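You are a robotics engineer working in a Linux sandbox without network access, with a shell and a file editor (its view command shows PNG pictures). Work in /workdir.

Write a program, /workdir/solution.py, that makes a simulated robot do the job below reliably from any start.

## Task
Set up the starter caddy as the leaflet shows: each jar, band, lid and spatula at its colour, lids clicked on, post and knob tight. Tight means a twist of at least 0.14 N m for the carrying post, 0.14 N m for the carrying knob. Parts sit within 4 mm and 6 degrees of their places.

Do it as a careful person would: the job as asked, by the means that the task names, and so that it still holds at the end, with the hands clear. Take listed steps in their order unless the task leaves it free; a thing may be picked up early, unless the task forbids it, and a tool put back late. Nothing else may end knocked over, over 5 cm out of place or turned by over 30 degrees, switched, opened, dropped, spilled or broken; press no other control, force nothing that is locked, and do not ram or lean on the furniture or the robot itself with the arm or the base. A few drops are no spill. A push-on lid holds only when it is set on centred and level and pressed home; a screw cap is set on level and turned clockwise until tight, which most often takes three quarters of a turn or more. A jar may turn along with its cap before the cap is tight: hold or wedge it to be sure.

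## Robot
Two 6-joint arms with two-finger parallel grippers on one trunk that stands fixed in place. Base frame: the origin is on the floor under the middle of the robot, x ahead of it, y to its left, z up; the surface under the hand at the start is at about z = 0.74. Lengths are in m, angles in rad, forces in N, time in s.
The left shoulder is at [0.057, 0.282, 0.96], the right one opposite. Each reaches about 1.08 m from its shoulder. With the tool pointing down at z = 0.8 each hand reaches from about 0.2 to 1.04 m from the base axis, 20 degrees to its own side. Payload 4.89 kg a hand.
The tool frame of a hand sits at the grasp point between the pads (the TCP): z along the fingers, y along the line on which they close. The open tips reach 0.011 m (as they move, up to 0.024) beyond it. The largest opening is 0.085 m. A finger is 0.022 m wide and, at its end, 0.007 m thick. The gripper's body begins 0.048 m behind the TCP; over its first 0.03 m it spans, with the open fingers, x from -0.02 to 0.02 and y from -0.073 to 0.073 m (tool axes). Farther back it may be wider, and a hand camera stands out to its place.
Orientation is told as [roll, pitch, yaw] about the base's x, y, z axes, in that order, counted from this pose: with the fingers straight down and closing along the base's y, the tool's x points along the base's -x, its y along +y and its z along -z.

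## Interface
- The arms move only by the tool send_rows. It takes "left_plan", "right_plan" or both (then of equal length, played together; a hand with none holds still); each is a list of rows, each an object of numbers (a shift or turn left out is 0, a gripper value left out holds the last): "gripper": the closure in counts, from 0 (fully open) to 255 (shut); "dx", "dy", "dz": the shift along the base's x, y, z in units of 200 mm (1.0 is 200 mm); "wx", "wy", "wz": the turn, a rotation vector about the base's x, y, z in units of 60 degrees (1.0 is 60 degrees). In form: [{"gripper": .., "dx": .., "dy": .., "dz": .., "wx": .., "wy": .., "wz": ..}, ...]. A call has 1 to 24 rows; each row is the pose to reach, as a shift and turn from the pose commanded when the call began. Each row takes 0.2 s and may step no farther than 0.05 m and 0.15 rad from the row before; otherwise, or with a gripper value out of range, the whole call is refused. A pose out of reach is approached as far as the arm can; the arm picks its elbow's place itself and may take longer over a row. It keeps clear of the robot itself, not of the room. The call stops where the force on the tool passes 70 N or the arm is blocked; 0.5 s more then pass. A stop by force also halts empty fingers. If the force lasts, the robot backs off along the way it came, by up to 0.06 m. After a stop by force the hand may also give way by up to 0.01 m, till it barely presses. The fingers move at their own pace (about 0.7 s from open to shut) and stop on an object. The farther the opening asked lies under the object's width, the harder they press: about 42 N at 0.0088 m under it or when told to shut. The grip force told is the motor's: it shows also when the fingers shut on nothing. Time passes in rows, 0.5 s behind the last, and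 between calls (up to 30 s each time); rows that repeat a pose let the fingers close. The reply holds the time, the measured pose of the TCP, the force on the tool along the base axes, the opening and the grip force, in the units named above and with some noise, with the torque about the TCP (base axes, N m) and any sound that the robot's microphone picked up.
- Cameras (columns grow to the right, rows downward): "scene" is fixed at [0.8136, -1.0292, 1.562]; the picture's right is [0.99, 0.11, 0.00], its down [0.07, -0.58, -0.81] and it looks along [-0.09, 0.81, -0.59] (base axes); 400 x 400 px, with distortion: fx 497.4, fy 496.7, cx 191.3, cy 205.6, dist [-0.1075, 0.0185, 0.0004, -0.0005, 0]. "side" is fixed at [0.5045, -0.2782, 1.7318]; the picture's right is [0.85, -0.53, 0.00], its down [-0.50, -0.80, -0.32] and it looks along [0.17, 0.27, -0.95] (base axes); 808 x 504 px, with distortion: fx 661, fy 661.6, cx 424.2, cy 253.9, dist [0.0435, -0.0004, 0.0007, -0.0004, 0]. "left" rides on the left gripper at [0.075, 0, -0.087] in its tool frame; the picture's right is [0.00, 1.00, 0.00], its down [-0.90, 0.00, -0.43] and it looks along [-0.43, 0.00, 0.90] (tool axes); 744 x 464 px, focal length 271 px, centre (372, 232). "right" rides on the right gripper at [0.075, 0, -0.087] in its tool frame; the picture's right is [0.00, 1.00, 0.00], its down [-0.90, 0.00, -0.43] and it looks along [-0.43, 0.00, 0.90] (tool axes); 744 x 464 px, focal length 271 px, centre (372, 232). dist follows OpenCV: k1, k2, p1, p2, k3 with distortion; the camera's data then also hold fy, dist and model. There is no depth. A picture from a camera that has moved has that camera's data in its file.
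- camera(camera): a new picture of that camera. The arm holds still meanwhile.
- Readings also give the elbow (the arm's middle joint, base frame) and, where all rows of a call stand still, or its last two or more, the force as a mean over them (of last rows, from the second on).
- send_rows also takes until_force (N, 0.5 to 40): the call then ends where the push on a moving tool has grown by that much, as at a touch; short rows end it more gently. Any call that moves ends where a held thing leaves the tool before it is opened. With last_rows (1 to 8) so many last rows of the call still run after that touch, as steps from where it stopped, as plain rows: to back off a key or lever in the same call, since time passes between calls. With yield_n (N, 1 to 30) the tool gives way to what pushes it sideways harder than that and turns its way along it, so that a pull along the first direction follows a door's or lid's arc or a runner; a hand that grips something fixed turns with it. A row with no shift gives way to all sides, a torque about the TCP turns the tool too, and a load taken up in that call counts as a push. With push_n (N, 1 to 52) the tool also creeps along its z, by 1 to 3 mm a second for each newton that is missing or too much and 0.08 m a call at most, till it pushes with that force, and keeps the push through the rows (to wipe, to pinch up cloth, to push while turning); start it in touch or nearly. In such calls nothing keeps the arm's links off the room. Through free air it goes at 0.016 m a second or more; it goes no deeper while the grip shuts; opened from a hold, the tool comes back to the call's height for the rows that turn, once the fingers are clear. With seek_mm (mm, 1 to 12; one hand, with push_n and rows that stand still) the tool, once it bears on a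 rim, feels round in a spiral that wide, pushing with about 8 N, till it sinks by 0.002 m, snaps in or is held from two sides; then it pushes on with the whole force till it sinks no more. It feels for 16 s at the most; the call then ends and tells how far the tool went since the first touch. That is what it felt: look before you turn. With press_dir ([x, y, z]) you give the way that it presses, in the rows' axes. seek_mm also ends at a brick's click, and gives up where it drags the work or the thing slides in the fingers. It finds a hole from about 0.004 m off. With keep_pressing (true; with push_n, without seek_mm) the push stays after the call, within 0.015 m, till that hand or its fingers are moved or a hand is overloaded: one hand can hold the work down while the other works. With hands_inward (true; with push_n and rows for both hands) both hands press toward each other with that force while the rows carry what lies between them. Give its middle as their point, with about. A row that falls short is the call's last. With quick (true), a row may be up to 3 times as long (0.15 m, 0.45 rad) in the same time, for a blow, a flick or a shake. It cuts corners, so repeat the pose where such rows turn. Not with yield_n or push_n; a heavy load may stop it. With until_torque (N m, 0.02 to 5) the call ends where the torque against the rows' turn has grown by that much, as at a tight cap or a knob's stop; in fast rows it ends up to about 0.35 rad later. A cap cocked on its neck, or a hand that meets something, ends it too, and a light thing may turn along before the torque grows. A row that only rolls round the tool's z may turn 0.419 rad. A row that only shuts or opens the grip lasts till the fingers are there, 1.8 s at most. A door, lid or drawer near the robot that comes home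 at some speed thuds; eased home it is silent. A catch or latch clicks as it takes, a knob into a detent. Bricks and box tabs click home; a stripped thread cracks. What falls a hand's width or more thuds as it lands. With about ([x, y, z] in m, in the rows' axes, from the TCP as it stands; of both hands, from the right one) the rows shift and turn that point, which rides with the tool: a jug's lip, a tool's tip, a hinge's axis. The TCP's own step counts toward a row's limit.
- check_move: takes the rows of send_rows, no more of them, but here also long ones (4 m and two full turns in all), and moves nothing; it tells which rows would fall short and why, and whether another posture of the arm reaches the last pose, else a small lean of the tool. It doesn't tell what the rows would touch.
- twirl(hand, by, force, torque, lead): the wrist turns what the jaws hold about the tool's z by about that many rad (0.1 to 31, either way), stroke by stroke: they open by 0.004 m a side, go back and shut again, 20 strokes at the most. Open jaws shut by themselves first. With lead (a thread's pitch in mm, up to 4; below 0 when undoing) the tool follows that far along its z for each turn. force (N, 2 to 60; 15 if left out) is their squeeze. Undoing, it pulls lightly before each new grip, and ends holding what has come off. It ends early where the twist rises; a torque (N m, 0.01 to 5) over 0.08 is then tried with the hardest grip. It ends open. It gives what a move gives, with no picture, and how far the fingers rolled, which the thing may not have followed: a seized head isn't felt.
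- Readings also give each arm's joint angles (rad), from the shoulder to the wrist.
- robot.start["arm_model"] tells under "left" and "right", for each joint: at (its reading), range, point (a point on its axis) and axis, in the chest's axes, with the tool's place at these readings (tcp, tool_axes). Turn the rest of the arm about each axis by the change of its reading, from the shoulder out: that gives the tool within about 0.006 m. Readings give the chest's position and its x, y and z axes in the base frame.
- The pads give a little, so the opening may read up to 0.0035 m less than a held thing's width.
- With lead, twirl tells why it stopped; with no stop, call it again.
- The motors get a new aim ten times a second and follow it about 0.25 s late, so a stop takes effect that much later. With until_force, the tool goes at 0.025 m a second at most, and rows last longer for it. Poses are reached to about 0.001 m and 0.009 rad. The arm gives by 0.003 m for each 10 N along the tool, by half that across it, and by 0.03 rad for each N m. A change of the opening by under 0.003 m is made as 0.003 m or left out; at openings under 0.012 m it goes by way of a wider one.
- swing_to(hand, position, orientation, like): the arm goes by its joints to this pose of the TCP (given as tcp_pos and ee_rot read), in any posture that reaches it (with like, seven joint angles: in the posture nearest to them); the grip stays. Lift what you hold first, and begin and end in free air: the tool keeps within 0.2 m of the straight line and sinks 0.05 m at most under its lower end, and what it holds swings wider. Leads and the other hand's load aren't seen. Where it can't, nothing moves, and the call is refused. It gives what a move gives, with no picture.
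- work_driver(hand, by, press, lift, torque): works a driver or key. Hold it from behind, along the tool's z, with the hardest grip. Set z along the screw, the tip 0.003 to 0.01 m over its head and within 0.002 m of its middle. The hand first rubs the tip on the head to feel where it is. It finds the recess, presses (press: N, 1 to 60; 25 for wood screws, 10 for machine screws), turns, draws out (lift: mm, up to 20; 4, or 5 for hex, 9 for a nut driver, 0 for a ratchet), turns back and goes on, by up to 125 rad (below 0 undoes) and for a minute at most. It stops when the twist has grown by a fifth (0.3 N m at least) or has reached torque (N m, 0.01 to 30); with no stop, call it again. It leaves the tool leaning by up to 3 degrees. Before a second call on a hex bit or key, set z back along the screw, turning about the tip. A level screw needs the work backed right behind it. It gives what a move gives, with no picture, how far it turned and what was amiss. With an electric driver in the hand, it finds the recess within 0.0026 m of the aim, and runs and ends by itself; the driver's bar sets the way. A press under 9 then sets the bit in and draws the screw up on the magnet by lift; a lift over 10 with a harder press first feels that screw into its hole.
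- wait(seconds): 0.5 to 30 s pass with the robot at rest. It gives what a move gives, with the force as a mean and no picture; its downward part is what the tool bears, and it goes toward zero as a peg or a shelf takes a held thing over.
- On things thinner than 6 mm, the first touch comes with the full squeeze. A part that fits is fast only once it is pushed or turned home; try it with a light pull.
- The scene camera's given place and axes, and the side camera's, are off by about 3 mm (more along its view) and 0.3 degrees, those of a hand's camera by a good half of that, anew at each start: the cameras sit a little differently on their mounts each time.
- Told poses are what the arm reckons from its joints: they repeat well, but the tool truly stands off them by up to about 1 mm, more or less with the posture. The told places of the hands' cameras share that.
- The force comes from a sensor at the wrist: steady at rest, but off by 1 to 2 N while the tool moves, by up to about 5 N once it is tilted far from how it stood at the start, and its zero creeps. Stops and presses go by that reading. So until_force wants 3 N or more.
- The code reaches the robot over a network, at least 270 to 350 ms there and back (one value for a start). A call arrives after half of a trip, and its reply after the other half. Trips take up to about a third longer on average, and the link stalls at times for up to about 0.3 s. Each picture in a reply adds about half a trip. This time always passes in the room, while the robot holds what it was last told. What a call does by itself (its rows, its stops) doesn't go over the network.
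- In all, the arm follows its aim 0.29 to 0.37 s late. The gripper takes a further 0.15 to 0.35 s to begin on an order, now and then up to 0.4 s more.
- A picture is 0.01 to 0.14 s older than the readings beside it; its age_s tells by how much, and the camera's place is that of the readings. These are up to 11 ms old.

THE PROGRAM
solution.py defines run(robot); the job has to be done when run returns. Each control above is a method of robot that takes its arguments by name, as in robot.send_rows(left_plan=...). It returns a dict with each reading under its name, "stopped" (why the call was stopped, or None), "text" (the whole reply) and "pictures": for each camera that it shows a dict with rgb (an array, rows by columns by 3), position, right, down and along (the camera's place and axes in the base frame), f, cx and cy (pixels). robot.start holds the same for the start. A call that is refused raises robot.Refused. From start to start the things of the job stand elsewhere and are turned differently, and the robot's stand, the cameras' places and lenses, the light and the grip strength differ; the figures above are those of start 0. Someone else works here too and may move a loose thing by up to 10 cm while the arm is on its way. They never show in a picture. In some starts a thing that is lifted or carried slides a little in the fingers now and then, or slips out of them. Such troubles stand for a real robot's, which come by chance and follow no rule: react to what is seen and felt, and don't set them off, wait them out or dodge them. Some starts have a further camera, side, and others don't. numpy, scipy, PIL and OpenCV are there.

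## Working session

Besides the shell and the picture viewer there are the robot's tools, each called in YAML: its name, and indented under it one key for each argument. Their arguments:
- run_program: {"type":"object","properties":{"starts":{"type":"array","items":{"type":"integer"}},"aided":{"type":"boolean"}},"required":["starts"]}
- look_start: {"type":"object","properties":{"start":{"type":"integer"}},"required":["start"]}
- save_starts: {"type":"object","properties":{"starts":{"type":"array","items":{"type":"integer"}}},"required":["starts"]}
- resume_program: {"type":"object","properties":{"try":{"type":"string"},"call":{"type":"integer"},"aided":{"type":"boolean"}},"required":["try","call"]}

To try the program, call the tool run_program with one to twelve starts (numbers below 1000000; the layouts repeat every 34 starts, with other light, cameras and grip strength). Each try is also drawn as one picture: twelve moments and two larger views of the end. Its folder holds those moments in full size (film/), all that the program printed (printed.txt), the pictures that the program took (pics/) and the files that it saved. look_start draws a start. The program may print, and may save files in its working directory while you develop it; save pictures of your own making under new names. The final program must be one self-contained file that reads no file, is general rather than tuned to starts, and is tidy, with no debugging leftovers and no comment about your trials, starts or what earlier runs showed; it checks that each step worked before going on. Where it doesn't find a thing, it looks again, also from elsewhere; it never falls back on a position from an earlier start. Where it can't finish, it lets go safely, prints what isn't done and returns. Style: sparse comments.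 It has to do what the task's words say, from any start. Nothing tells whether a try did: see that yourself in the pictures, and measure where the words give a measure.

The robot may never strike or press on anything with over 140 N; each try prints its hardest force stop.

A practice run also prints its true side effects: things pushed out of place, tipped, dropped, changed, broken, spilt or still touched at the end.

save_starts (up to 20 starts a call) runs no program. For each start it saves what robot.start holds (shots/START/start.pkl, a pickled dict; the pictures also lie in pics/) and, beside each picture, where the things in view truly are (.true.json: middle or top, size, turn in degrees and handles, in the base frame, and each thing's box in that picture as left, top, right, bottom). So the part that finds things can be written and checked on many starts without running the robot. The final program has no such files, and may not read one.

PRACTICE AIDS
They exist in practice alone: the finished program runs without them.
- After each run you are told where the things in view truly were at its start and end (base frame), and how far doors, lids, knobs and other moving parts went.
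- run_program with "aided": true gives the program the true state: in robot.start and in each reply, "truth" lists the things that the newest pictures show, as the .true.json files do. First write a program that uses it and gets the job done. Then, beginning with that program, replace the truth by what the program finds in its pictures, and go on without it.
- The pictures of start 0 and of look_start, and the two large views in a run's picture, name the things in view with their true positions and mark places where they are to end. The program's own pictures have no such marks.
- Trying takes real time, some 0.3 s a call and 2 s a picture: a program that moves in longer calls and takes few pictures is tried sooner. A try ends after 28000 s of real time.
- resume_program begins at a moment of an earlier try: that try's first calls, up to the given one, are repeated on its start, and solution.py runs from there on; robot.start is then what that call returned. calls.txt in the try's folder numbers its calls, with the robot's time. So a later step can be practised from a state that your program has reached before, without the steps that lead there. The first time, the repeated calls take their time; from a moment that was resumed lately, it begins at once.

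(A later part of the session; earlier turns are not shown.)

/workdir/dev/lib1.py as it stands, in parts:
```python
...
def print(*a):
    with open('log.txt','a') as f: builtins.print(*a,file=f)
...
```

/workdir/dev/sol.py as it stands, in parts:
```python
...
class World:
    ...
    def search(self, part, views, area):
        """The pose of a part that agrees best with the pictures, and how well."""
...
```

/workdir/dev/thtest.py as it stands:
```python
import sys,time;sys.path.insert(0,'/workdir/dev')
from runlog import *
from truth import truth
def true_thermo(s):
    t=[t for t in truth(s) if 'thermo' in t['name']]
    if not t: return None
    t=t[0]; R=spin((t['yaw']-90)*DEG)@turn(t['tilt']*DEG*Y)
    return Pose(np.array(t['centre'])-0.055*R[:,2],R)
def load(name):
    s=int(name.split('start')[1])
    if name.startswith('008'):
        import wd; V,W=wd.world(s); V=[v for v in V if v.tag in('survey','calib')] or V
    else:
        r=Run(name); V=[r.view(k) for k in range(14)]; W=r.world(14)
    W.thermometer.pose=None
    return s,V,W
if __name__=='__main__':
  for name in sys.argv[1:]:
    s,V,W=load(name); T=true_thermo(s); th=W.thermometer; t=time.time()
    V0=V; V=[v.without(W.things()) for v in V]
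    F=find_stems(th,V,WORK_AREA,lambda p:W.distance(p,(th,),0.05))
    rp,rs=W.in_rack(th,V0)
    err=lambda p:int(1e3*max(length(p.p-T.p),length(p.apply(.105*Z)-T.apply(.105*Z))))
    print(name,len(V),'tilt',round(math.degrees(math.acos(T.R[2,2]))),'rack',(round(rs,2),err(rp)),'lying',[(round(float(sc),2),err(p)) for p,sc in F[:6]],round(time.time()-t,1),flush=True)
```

View /tmp/a.png

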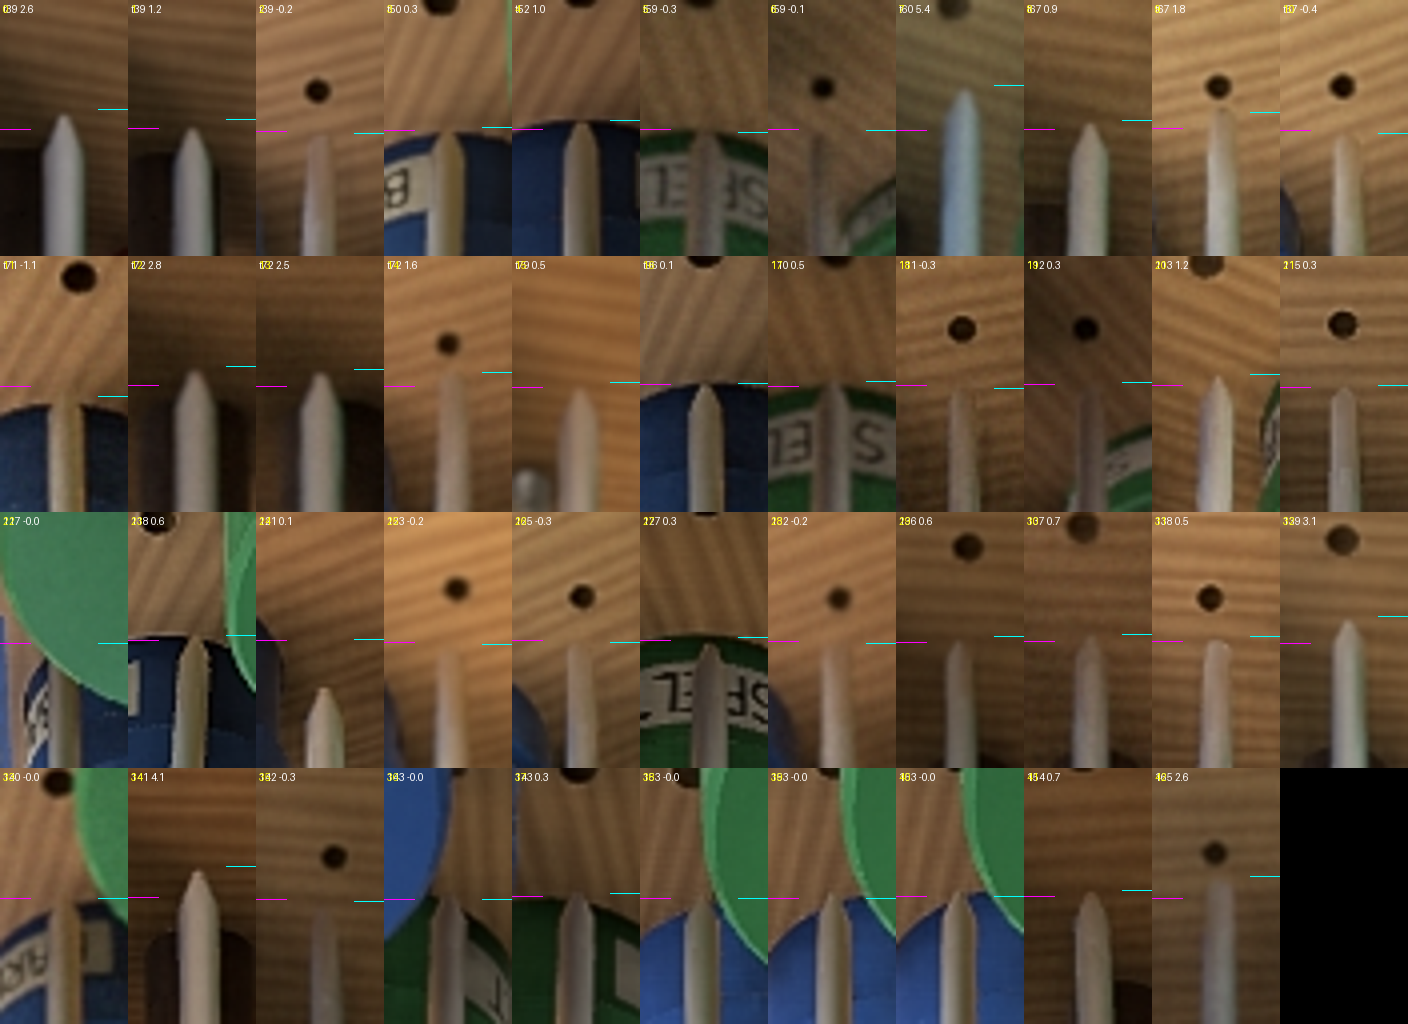

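```bash
cd /workdir; python build.py 90_debug.py; cat dev/plantest.py; cat /tmp/runs34.txt | tr '\n' ' '; cat src/50_arm.py src/60_grasp.py
```

```text
import sys,time;sys.path.insert(0,'/workdir/dev')
from thtest import *
class FakeRobot:
    start=pickle.load(open('/workdir/shots/0/start.pkl','rb'))
def state(name):
    s=int(name.split('start')[1]); W=World()
    D=pickle.load(open(f'/tmp/w/{s}.pkl' if name.startswith('008') else f'/workdir/runs/{name}/world.pkl','rb'))
    for p in [W.base,W.rack]+W.parts:
        if p.name in D['parts']: p.pose=Pose(*D['parts'][p.name])
    for q in D['scenery']: W.scenery.append(make_leaflet()); W.scenery[-1].pose=Pose(*q)
    if 'boxes' in D:
        for p,R,so in D['boxes']: W.scenery.append(Part('box',None,so,[])); W.scenery[-1].pose=Pose(p,R)
    else: W.fence_off(load(name)[1])
    T=true_thermo(s); W.thermometer.pose=T
    for p in W.parts: W.put(p,p.pose)
    FakeRobot.start.setdefault('text',''); FakeRobot.start.setdefault('stopped',None)
    return W,[Arm(FakeRobot,n,W) for n in ('left','right')]
def tell(p): return p and f"{p.arm.name[0]} w{p.hold.width*1e3:.0f} l{p.lean/DEG:.0f} roll{math.degrees(math.asin(p.target.R[2,1])):.0f} c{p.cost:.1f}{' HALF' if p.halfway else ''}"
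if __name__=='__main__':
  for name in sys.argv[2:]:
    W,arms=state(name); out=[]; t=time.time()
    for part in W.parts:
        if sys.argv[1]=='all' or part is W.thermometer:
            for _ in range(3):
                p=plan_to_carry(arms,W,part); out.append(f"{part.name.split()[-1][:3]}:{tell(p)}")
                if not p or not p.halfway: break
                W.put(part,p.goal)
        W.put(part,W.goal(part).shifted(-THREAD_TURNS.get(part.kind,0)*PITCH*Z))
    print(name,round(time.time()-t,1),' | '.join(out),flush=True)
013_start68 015_start35 012_start2 019_start71 019_start72 019_start39 012_start6 022_start110 022_start111 022_start112 022_start113 012_start12 022_start115 013_start48 022_start117 022_start118 019_start52 022_start121 013_start54 022_start123 013_start56 022_start125 013_start58 022_start127 019_start60 013_start61 019_start96 022_start132 013_start65 013_start66 019_start67 008_start7 008_start17 008_start29 

# ---------------------------------------------------------------- moving an arm

FULL_OPENING = 0.0852
TIGHT = 0.25
VIA_HEIGHTS = (0, 0.012, 0.035, 0.06, 0.09, 0.12, 0.16, 0.2, 0.26)


def between(start, goal, yaw, shares):
    """Poses from start to goal that turn by `yaw` about the vertical and swing no more than they must."""
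    swing = turn_between(np.eye(3), align(goal.R[2], start.R[2]))
    return Pose(start.p + np.outer(shares, goal.p - start.p), spin(yaw * shares) @ start.R @ turn(np.outer(shares, swing)))


def least_yaw(start, goal):
    return turn_between(start.R @ align(goal.R[2], start.R[2]), goal.R)[2]


def steps(start, goal, yaw, shift, angle):
    turning = abs(yaw) + math.acos(min(1, start.R[2] @ goal.R[2]))
    return max(1, math.ceil(length(goal.p - start.p) / shift), math.ceil(turning / angle))


class Arm:
    def __init__(self, robot, name, world):
        self.robot, self.name, self.world = robot, name, world
        self.links = Links(robot.start, name)
        self.rest = Pose((0.42, 0.44 * self.links.side, 1.1), DOWN)
        self.other_arm = np.vstack([self.rest.p + 0.05 * Z, self.links.solve(self.rest)[3][::2]]) * (1, -1, 1)
        self.mount, self.whites = np.zeros(6), []
        self.held = self.in_hand = None
        self.held_width, self.failures = FULL_OPENING, []
        # The read position is off by a steady amount from the one that goes with the pictures.
        self.bias = (camera_pose(robot.start["pictures"][name]) @ CAMERA.inverse()).p - robot.start[f"{name}_tcp_pos"]
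        self.read(robot.start)
        self.aim = self.tool

    @property
    def resting(self):
        return length(self.aim.p - self.rest.p) < 0.01

    def read(self, reply):
        self.reply = reply
        self.tool = Pose(reply[f"{self.name}_tcp_pos"] + self.bias,
                         Rotation.from_euler("xyz", reply[f"{self.name}_ee_rot"]).as_matrix() @ DOWN)
        self.opening = float(np.clip(reply[f"{self.name}_gripper_width"], 0, FULL_OPENING))
        self.world.heard += "".join(line for line in reply["text"].splitlines() if line.startswith("heard"))
        if self.held:
            self.held.pose = self.tool @ self.in_hand
            if "left the tool" in (reply["stopped"] or "") or self.opening < self.held_width - min(0.005, self.held_width / 2):
                part, self.held, self.aim = self.held, None, self.tool
                raise Lost(part, "slipped out of the fingers")

    def ask(self, control, **arguments):
        try:
            return control(**arguments)
        except self.robot.Refused as refusal:
            raise Trouble(f"the robot refused: {refusal}")

    def note_held(self, pose):
        """Takes note of where the held part is now."""
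        self.held.pose, self.in_hand = pose, self.tool.inverse() @ pose

    def picture(self):
        picture = self.ask(self.robot.camera, camera=self.name)["pictures"][self.name]
        read, self.tool = self.tool, camera_pose(picture) @ CAMERA.inverse()
        self.bias += 0.4 * np.clip(self.tool.p - read.p, -MM, MM)
        if self.held:
            self.held.pose = self.tool @ self.in_hand
        return View(picture, self)

    def twirl(self, angle):
        """Screws on what is between the fingers. True if it has come tight."""
        self.read(self.ask(self.robot.twirl, hand=self.name, by=angle, force=20, torque=TIGHT, lead=PITCH / MM))
        self.aim = self.tool
        dbg('  twirl', round(self.reply['time']), mm(self.tool.p), said(self.reply))  #DBG
        return "rose to the torque" in (self.reply["stopped"] or "")

    def send(self, poses, opening=None, **options):
        """Plays rows through these poses. True if it ran to their end."""
        rows = []
        for pose in poses:
            values = [*(pose.p - self.aim.p) / 0.2, *turn_between(self.aim.R, pose.R) / (60 * DEG)]
            rows.append(dict(zip(("dx", "dy", "dz", "wx", "wy", "wz"), map(float, values))))
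            if opening is not None:
                rows[-1]["gripper"] = int(np.clip(round(255 * (1 - opening / FULL_OPENING)), 0, 255))
        self.read(self.ask(self.robot.send_rows, **{f"{self.name}_plan": rows}, **options))
        miss, twist = self.tool.p - poses[-1].p, turn_between(poses[-1].R, self.tool.R)
        arrived = not self.reply["stopped"] and length(miss) < 0.004 and length(twist) < 0.04
        self.aim = Pose(poses[-1].p + 0.2 * miss, turn(0.2 * twist) @ poses[-1].R) if arrived else self.tool
        return arrived

    def grip(self, opening):
        self.send([self.aim], opening)

    def move(self, goal, yaw=None, opening=None, pause=2, again=True):
        """Goes straight to a pose through free air and stays for `pause` rows."""
        yaw = least_yaw(self.aim, goal) if yaw is None else yaw
        count = steps(self.aim, goal, yaw, *((0.025, 0.11) if self.held else (0.04, 0.14)))
        shares = np.arange(1, count + 1) / count
        if count > 1:
            shares = np.concatenate([[0.4], np.arange(1, count), [count - 0.35, count]]) / count
        shares = np.concatenate([shares, np.ones(pause)])
        poses = between(self.aim, goal, yaw, shares)
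        for rows in np.array_split(np.arange(len(shares)), math.ceil(len(shares) / 24)):
            if not self.send([poses[k] for k in rows], opening):
                if self.reply["stopped"] or not again:
                    raise Trouble(f"the {self.name} arm fell short: {self.reply['stopped'] or 'out of reach'}")
                left = yaw * (1 - shares[rows[-1]])
                return self.move(goal, left + wrap(least_yaw(self.aim, goal) - left), opening, pause, False)

    def shift(self, by, pause=1):
        self.move(self.aim.shifted(by), pause=pause)

    def feel(self, by, force=4, step=0.002):
        """Moves by a shift till something is touched. True if it was."""
        count = math.ceil(length(by) / step)
        for rows in np.array_split(np.arange(1, count + 1), math.ceil(count / 24)):
            if not self.send([self.aim.shifted(by * (k - rows[0] + 1) / count) for k in rows], until_force=force):
                return True
        return False

    def settle(self, point, goal, axes=(1, 1, 0)):
        """Brings a point that rides with the tool onto the goal, as nearly as the joints' steps allow."""
        for enough in (0.3, 0.35, 0.4, 0.5, 0.6, 0.7):
            miss = (goal - self.tool.apply(point)) * axes
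            if length(miss) < enough * MM:
                break
            self.shift(miss * (1 if length(miss) > 1.5 * MM else 0.75))

    def clearance(self, tools, opening, skip=(), load=None, slack=0.0):
        """The least gap to the room at each tool pose; -1 where the arm cannot stand so, given `slack` on its limits."""
        spare, roll, bend, links = self.links.solve(tools)
        gap = np.full(len(spare), -1.0)
        able = (spare > 0.008 - slack) & (spare < 0.55 + slack) & (np.abs(roll) < 2.85 + 20 * slack) & (bend < 1.08 + 15 * slack)
        able &= (tools.p[:, 0] > 0.25 - slack) & (self.links.side * tools.p[:, 1] > 0.08 - slack - 0.7 * tools.p[:, 0])
        if able.any():
            hand = hand_spheres(opening)
            hand[PADS:, 3] += 0.003
            hand = np.vstack([hand, np.zeros((0, 4)) if load is None else load])
            points = np.concatenate([tools[able].apply(hand[:, :3]), links[able]], 1)
            radii = np.concatenate([hand[:, 3], Links.RADII + 0.01])
            room = self.world.distance(points, skip, radii + 0.03)
            room = np.minimum(room, 4 * (points[..., 2] - TABLE - radii) + radii)
            room = np.minimum(room, length(points[..., None, :] - self.other_arm).min(-1) - 0.09)
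            gap[able] = (room - radii).min(1)
        return gap

    def load(self):
        if self.held:
            spheres = self.held.spheres()
            return np.column_stack([self.in_hand.apply(spheres[:, :3]), spheres[:, 3]])

    def route(self, start, goal, opening, margin=0.018):
        """The shortest clear way, as legs of (pose, yaw), by way of a point near each end."""
        skip, load = (self.held,), self.load()
        _, rolls, _, _ = self.links.solve(Pose.stack([start, goal]))
        yaw = least_yaw(start, goal)
        wanted = wrap(heading(goal.p - self.links.shoulder) - heading(start.p - self.links.shoulder)) - (rolls[1] - rolls[0])
        yaw += 2 * math.pi * round((wanted - yaw) / (2 * math.pi))
        ends = np.clip(self.clearance(Pose.stack([start, goal]), opening, skip, load, 1) - 0.003, (-0.05, -0.006), 0.006)

        def blocked(first, last, turning):
            count = steps(first, last, turning, 0.012, 0.1)
            poses = between(first, last, turning, np.arange(1, count + 1) / count)
            needed = np.minimum(*(gap + 0.25 * length((poses.p - end.p)[:, :2]) for gap, end in zip(ends, (start, goal))))
            lack = np.minimum(needed, margin) - self.clearance(poses, opening, skip, load, 0.005)
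            return poses.p[lack.argmax()] if lack.max() > 0 else None

        aside = np.vstack([np.zeros(3), 0.045 * radial(math.pi * spaced(8)), 0.12 * radial(math.pi * spaced(12)),
                           0.22 * radial(math.pi * spaced(8))])
        offsets = np.array([side + up * Z for side in aside for up in VIA_HEIGHTS])
        vias = [end.shifted(offsets) for end in (start, goal)]
        vias = [via[(self.clearance(via, opening, skip, load) >= margin) | (length(offsets) == 0)] for via in vias]
        first, last = vias[0].p, vias[1].p
        cost = (length(first - start.p)[:, None] + length(first[:, None] - last) + length(last - goal.p)
                + 0.4 * length((first - start.p)[:, None, :2]) + 0.4 * length((last - goal.p)[:, :2])
                + (2.0 if self.held else 0.3) * np.maximum(first[:, None, 2], last[:, 2]))
        leaves = functools.cache(lambda k: blocked(start, vias[0][k], 0) is None)
        arrives = functools.cache(lambda k: blocked(vias[1][k], goal, 0) is None)
        for _ in range(500):
            a, b = np.unravel_index(cost.argmin(), cost.shape)
            if not np.isfinite(cost[a, b]):
                break
            if not leaves(a):
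                cost[a] = np.inf
            elif not arrives(b):
                cost[:, b] = np.inf
            elif (spot := blocked(vias[0][a], vias[1][b], yaw)) is None:
                return [(vias[0][a], 0), (vias[1][b], yaw), (goal, 0)]
            else:
                line, offset = last - first[:, None], spot - first[:, None]
                nearest = line * np.clip(dot(offset, line) / (dot(line, line) + 1e-9), 0, 1)[..., None]
                cost += 0.3 * ramp(length(nearest - offset), 0.02, 0)
                cost[a, b] = np.inf
        return None

    def travel(self, goal, opening=None):
        widest = max(self.opening, opening or 0)
        legs = self.route(self.aim, goal, widest) or self.route(self.aim, goal, widest, 0.008)
        if not legs:
            raise Trouble(f"no clear way for the {self.name} arm")
        for pose, yaw in legs:
            if length(pose.p - self.aim.p) > 0.002 or abs(yaw) > 0.005 or length(turn_between(self.aim.R, pose.R)) > 0.012:
                self.move(pose, yaw + wrap(least_yaw(self.aim, pose) - yaw), opening, 2 * (length(pose.p - goal.p) < 0.002))
        if opening is not None and abs(self.opening - opening) > 0.002:
            self.grip(opening)


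# ---------------------------------------------------------------- choosing a grasp

ALL_ROUND = np.arange(0, 360, 10) * DEG
STEEPEST = 55 * DEG


class Hold:
    """Where the pads go: the width and height there, how far the tips reach past it, and the way flat faces look."""

    def __init__(self, width, height, past, facing=None, cost=0.0):
        self.width, self.height, self.past, self.facing, self.cost = width, height, past, facing, cost


HOLDS = {"post": [Hold(0.022, 0.106, 0.016), Hold(0.022, 0.06, 0.008, cost=2)],
         "knob": [Hold(0.034, 0.012, 0.008)],
         "jar": [Hold(0.048, 0.064, 0.011), Hold(0.0525, 0.025, 0.008, cost=3)],
         "band": [Hold(0.058, 0.007, 0.0045)],
         "lid": [Hold(0.055, 0.008, 0.005)],
         "spatula": [Hold(0.006, 0.117, 0.012, 0.0), Hold(0.021, 0.117, 0.012, math.pi / 2, 0.5), Hold(0.011, 0.06, 0.006, cost=4)],
         "pen": [Hold(0.014, 0.11, 0.014), Hold(0.013, 0.05, 0.006, cost=2)],
         "thermometer": [Hold(0.036, 0.105, 0.007), Hold(0.005, 0.078, 0.005, cost=2), Hold(0.005, 0.066, 0.005, cost=3)]}
FINGERTIPS = Hold(0.02, 0.02, 0.0)


def backed(part, pose, tools, width, share=1.0):
    """The tool poses drawn back along the fingers till these are clear of the part."""
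    back = np.clip(tip_reach(width) - top_in(tools, part, pose) + 0.03, 0.045, 0.1)
    return tools @ Pose(np.multiply.outer(-share * back, Z))


def rate(arm, part, pose, tools, width, opening, lift, slack=0.0):
    """The cost of each tool pose for taking or leaving a part at a pose: coming, going and `lift` upward."""
    lean = math.pi - tilt_of(tools)
    gap = np.where(lean < STEEPEST + 30 * slack, 1.0, -1.0)
    for checked, wide in ((tools, width), (tools, opening), (backed(part, pose, tools, width), opening),
                          (backed(part, pose, tools, width, 0.5), opening),
                          (tools.shifted(lift * Z), width), (tools.shifted(lift / 2 * Z), width)):
        live = gap > 0.001
        if live.any():
            gap[live] = np.minimum(gap[live], arm.clearance(checked[live], wide, (part,), slack=slack))
    spare, roll, bend, _ = arm.links.solve(tools.shifted(lift * Z))
    cost = (2.5 * ramp(gap, 0.011, 0.001) ** 2 + 0.6 * ramp(spare, 0.05, 0.008) + 0.05 * roll ** 2
            + 0.5 * ramp(bend, 35 * DEG, 62 * DEG) + 0.25 * (lean / (20 * DEG)) ** 2 + 0.15 * (lean > 2 * DEG))
    if part.kind == "thermometer":
        cost += 0.8 * upright(pose) * np.abs(np.sin(2 * heading(tools.R[..., 1] @ arm.world.base.pose.R)))
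    return np.where(gap > 0.001, cost, np.inf), roll


class Ways:
    """The ways in which one arm can take a part at one hold, as tool poses in the part's frame with their costs."""

    def __init__(self, arm, part, hold, gap, leans):
        self.arm, self.part, self.hold = arm, part, hold
        self.opening = min(FULL_OPENING, hold.width + 2 * gap)
        up = part.pose.R[2]
        spins = ALL_ROUND + heading(up) if hold.facing is None else vec(0, math.pi) + hold.facing
        spins, leans = (a.ravel() for a in np.meshgrid(spins, leans))
        axes = pointing(spins, leans)
        possible = (up @ axes[:, :, 2].T < -math.cos(STEEPEST)) & (np.abs(up @ axes[:, :, 1].T) < 0.75)
        axes, leans = axes[possible], leans[possible]
        tools, rise, past = self._above_floor(axes)
        hand = hand_spheres(hold.width)
        clear = (part.distance((part.pose @ tools).apply(hand[:, :3])) - hand[:, 3]).min(1) > -0.002
        keep = clear & (past > 0.003 - 0.18 * hold.width)
        tools, leans, shallow = tools[keep], leans[keep], (100 * rise + 6 * ramp(past, 0.003, -0.002))[keep]
        targets = part.pose @ tools
        cost, rolls = rate(arm, part, part.pose, targets, hold.width, self.opening, arm.world.depth_of(part) + HOVER)
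        for failed in arm.failures:
            cost += 3 * ramp(length((targets.R - failed.R).reshape(-1, 9)) + 20 * length(targets.p - failed.p), 1.3, 0.3)
        hides = (leans < -DEG) * (4.0 if part.kind == "thermometer" else 0.4)
        cost += hold.cost + hides + shallow + 4 * (tools.R[:, :, 1] @ up) ** 2 + 0.5 * (gap < 0.008) + 0.15 * arm.resting
        order = np.argsort(cost)[:np.isfinite(cost).sum()]
        self.tools, self.leans, self.rolls, self.costs = tools[order], leans[order], rolls[order], cost[order]

    def _above_floor(self, axes):
        """Tool poses at the hold, raised where a pad's corner would meet the floor; the rise, and how far past they still reach."""
        hold, pose = self.hold, self.part.pose
        centre, up = pose.apply(hold.height * Z), pose.R[2] @ axes
        across = (hold.width / 2 + 0.004) * axes[:, :, 1] @ pose.R.T
        free = centre[2] - np.maximum(self.arm.world.floor(centre + across), self.arm.world.floor(centre - across))
        corner = -up[:, 2] * hold.past + np.abs(up[:, 0]) * 0.011
        steep = length(up[:, ::2])
        rise = np.maximum(0, corner + np.abs(up[:, 1]) * (self.opening / 2 + 0.007) + 0.002 - free) / steep
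        shift = rise[:, None] * unit(up * (1, 0, 1)) - (tip_reach(hold.width) - hold.past) * Z
        return Pose(hold.height * Z, axes) @ Pose(shift), rise, corner / steep - rise

    def plan(self, goal=None, depth=0.0, spins=ALL_ROUND):
        """The cheapest of them that also allows leaving the part at a goal, turned about its axis by one of `spins`."""
        if goal is None or not len(self.costs):
            return Plan(self, 0, self.costs[0]) if len(self.costs) else None
        rows = np.unique(self.leans, return_index=True)[1] if len(spins) > 2 else np.arange(len(self.costs))
        rows, spins = (a.ravel() for a in np.meshgrid(rows, spins))
        poses = goal @ Pose(np.zeros(3), spin(spins))
        cost, rolls = rate(self.arm, self.part, poses, poses @ self.tools[rows], self.hold.width, self.hold.width + 0.01, depth + HOVER)
        cost += self.costs[rows] + 0.08 * np.abs(rolls - self.rolls[rows])
        return Plan(self, rows[cost.argmin()], cost.min(), goal, depth) if np.isfinite(cost.min()) else None


class Plan:
    """One way to take a part, and where to leave it."""

    def __init__(self, ways, row, cost, goal=None, depth=0.0):
        self.arm, self.part, self.hold, self.opening = ways.arm, ways.part, ways.hold, ways.opening
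        self.tool, self.lean, self.cost, self.goal, self.depth = ways.tools[row], ways.leans[row], cost, goal, depth
        self.halfway, self.origin = False, None

    @property
    def target(self):
        return self.part.pose @ self.tool

    @property
    def approach(self):
        return backed(self.part, self.part.pose, self.target, self.hold.width)


def cheapest(plans):
    return min(filter(None, plans), key=lambda plan: plan.cost, default=None)


def ways_to_take(arms, part):
    holds = [hold for hold in HOLDS[part.kind] if hold.cost < 1 or not upright(part.pose)]
    leans = np.arange(-180, 180, 7.5 if upright(part.pose) else 3.75) * DEG
    return [Ways(arm, part, hold, gap, leans) for arm in arms for hold in holds for gap in (0.009, 0.005)]


def spins_in_seat(part):
    return vec(0, math.pi) if part.kind == "spatula" else ALL_ROUND


def plan_to_seat(world, ways):
    return cheapest(way.plan(world.goal(way.part), world.seats[way.part].depth, spins_in_seat(way.part)) for way in ways)


def plan_to_carry(arms, world, part, aside=False):
    """The best way to bring a part to its seat, or else to a place where it can be taken better."""
    ways, now = ways_to_take(arms, part), part.pose
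    best = None if aside else plan_to_seat(world, ways)
    if best and (best.cost < 6 or upright(now)):
        return best
    halfway = [cheapest(way.plan(pose, depth) for way in ways) for pose, depth in world.resting_places(part)]
    for plan in sorted(filter(None, halfway), key=lambda plan: plan.cost)[:16]:
        if best and plan.cost + 5.5 > best.cost:
            break
        part.pose = plan.goal
        then = plan_to_seat(world, ways_to_take(arms, part))
        part.pose = now
        if then or aside or plan.goal.R[2, 2] > now.R[2, 2] + 0.6:
            plan.halfway, plan.cost = True, plan.cost + 2 + (then.cost if then else 12)
            best = cheapest([best, plan])
    return best


def plan_looks(arms, world, spot, count, back):
    """An arm and its tool poses that show a spot well from different sides, from about `back` away."""
    yaws, leans, backs = (a.ravel() for a in np.meshgrid(ALL_ROUND[::2], np.arange(-15, 46, 15) * DEG, back * vec(1, 1.3, 1.7)))
    tools = Pose(spot, pointing(yaws, leans)) @ Pose(np.outer(-backs, Z))
    eyes = (tools @ CAMERA).p
    hidden = world.hiding()(spot + 0.03 * np.vstack([np.zeros(3), radial(math.pi * spaced(6))]), eyes[:, None])
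    shown, options = (1.15 - hidden.mean(1)) * np.sqrt(back / backs) * (tools.p[:, 2] > TABLE + 0.11), []
    for arm in arms:
        roll = arm.links.solve(tools)[1]
        worth, total, rows = shown * (arm.clearance(tools, FULL_OPENING) > 0.02) * (1 - 0.04 * roll ** 2), 0, []
        while len(rows) < count and worth.max() > 0:
            rows.append(worth.argmax())
            total += worth.max()
            worth = worth * ramp(length(unit(eyes - spot) - unit(eyes[rows[-1]] - spot)), 0, 0.7)
        rows.sort(key=lambda row: roll[row] * (-1 if arm.links.solve(arm.aim)[1] > 0 else 1))
        options.append((total * (0.85 if arm.resting else 1), arm, [tools[row] for row in rows]))
    return max(options, key=lambda row: row[0])[1:]
```

```bash
cd /workdir; (timeout 560 python dev/plantest.py all $(head -17 /tmp/runs34.txt) > /tmp/p1.txt 2>&1 &) ; timeout 560 python dev/plantest.py all $(tail -17 /tmp/runs34.txt) > /tmp/p2.txt 2>&1; sleep 15; cat /tmp/p1.txt /tmp/p2.txt | python -c "
import sys,re
for l in sys.stdin:
    w=l.split(' ',2); items=w[2].strip().split(' | ')
    bad=[i for i in items if 'None' in i or 'HALF' in i or i.startswith('the') or float(re.search(r' c([\d.]+)',i).group(1))>3.5]
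    print(w[0],w[1],len(items),bad)
"
```

```text
013_start68 18.0 20 ['the:r w36 l30 roll-20 c6.6']
015_start35 9.1 20 ['pos:l w22 l45 roll0 c3.6', 'the:r w36 l41 roll-0 c2.8']
012_start2 10.9 20 ['the:r w36 l0 roll0 c0.2']
019_start71 12.7 21 ['the:r w5 l116 roll-0 c9.2 HALF', 'the:l w36 l34 roll-0 c2.6']
019_start72 20.9 20 ['the:r w5 l52 roll-10 c6.7']
019_start39 12.8 20 ['the:r w5 l52 roll-20 c6.6']
012_start6 7.3 20 ['the:r w36 l0 roll0 c0.3']
022_start110 15.1 21 ['the:r w5 l98 roll30 c11.5 HALF', 'the:l w36 l41 roll-0 c2.4']
022_start111 8.9 20 ['the:r w36 l7 roll-1 c0.7']
022_start112 9.1 20 ['the:r w36 l7 roll-1 c0.8']
022_start113 7.9 20 ['the:l w36 l41 roll-20 c4.5']
012_start12 8.0 20 ['the:r w36 l0 roll-1 c0.4']
022_start115 9.1 20 ['the:r w36 l15 roll0 c0.7']
013_start48 9.1 20 ['the:r w36 l52 roll-0 c2.9']
022_start117 11.0 20 ['the:r w36 l45 roll20 c5.1']
022_start118 9.9 20 ['the:r w36 l45 roll20 c5.3']
019_start52 14.9 21 ['the:r w5 l109 roll10 c10.0 HALF', 'the:r w36 l45 roll-0 c2.5']
022_start121 20.1 21 ['the:r w36 l112 roll10 c7.2 HALF', 'the:r w36 l45 roll-10 c2.8']
013_start54 9.5 20 ['the:r w36 l7 roll0 c0.5']
022_start123 9.8 20 ['the:r w36 l7 roll0 c0.5']
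013_start56 11.7 20 ['the:l w36 l45 roll-0 c3.6']
022_start125 11.5 20 ['the:r w36 l0 roll0 c0.3']
013_start58 11.6 20 ['the:r w36 l45 roll-0 c2.7']
022_start127 15.2 21 ['the:r w36 l109 roll20 c8.1 HALF', 'the:l w36 l41 roll-0 c2.5']
019_start60 10.5 20 ['the:r w36 l45 roll-0 c2.7']
013_start61 9.6 20 ['the:l w36 l52 roll-10 c3.8']
019_start96 25.3 21 ['the:r w36 l79 roll10 c6.2 HALF', 'the:r w36 l52 roll-10 c3.1']
022_start132 11.8 20 ['the:r w36 l0 roll-1 c0.3']
013_start65 12.1 20 ['the:r w36 l52 roll10 c4.0']
013_start66 9.2 20 ['the:l w36 l49 roll10 c4.0']
019_start67 23.5 21 ['the:r w36 l75 roll-20 c6.8 HALF', 'the:r w36 l45 roll-0 c2.5']
008_start7 11.1 20 ['the:r w36 l45 roll-0 c3.1']
008_start17 22.9 21 ['the:l w36 l82 roll-0 c5.1 HALF', 'the:l w36 l45 roll-0 c3.0']
008_start29 8.6 20 ['the:r w36 l0 roll-1 c0.5']
013_start68 18.1 20 ['the:r w36 l30 roll-20 c6.6']
015_start35 8.8 20 ['pos:l w22 l45 roll0 c3.6', 'the:r w36 l41 roll-0 c2.8']
012_start2 10.7 20 ['the:r w36 l0 roll0 c0.2']
019_start71 12.3 21 ['the:r w5 l116 roll-0 c9.2 HALF', 'the:l w36 l34 roll-0 c2.6']
019_start72 21.0 20 ['the:r w5 l52 roll-10 c6.7']
019_start39 12.5 20 ['the:r w5 l52 roll-20 c6.6']
012_start6 7.2 20 ['the:r w36 l0 roll0 c0.3']
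022_start110 14.9 21 ['the:r w5 l98 roll30 c11.5 HALF', 'the:l w36 l41 roll-0 c2.4']
022_start111 8.7 20 ['the:r w36 l7 roll-1 c0.7']
022_start112 8.9 20 ['the:r w36 l7 roll-1 c0.8']
022_start113 7.6 20 ['the:l w36 l41 roll-20 c4.5']
012_start12 7.9 20 ['the:r w36 l0 roll-1 c0.4']
022_start115 9.0 20 ['the:r w36 l15 roll0 c0.7']
013_start48 9.0 20 ['the:r w36 l52 roll-0 c2.9']
022_start117 10.7 20 ['the:r w36 l45 roll20 c5.1']
022_start118 9.7 20 ['the:r w36 l45 roll20 c5.3']
019_start52 14.8 21 ['the:r w5 l109 roll10 c10.0 HALF', 'the:r w36 l45 roll-0 c2.5']
022_start121 19.9 21 ['the:r w36 l112 roll10 c7.2 HALF', 'the:r w36 l45 roll-10 c2.8']
013_start54 9.3 20 ['the:r w36 l7 roll0 c0.5']
022_start123 9.5 20 ['the:r w36 l7 roll0 c0.5']
013_start56 11.6 20 ['the:l w36 l45 roll-0 c3.6']
022_start125 11.2 20 ['the:r w36 l0 roll0 c0.3']
013_start58 11.4 20 ['the:r w36 l45 roll-0 c2.7']
022_start127 14.9 21 ['the:r w36 l109 roll20 c8.1 HALF', 'the:l w36 l41 roll-0 c2.5']
019_start60 10.1 20 ['the:r w36 l45 roll-0 c2.7']
013_start61 9.2 20 ['the:l w36 l52 roll-10 c3.8']
019_start96 25.3 21 ['the:r w36 l79 roll10 c6.2 HALF', 'the:r w36 l52 roll-10 c3.1']
022_start132 11.3 20 ['the:r w36 l0 roll-1 c0.3']
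013_start65 11.7 20 ['the:r w36 l52 roll10 c4.0']
013_start66 8.8 20 ['the:l w36 l49 roll10 c4.0']
019_start67 22.9 21 ['the:r w36 l75 roll-20 c6.8 HALF', 'the:r w36 l45 roll-0 c2.5']
008_start7 10.8 20 ['the:r w36 l45 roll-0 c3.1']
008_start17 23.4 21 ['the:l w36 l82 roll-0 c5.1 HALF', 'the:l w36 l45 roll-0 c3.0']
008_start29 8.2 20 ['the:r w36 l0 roll-1 c0.5']
```

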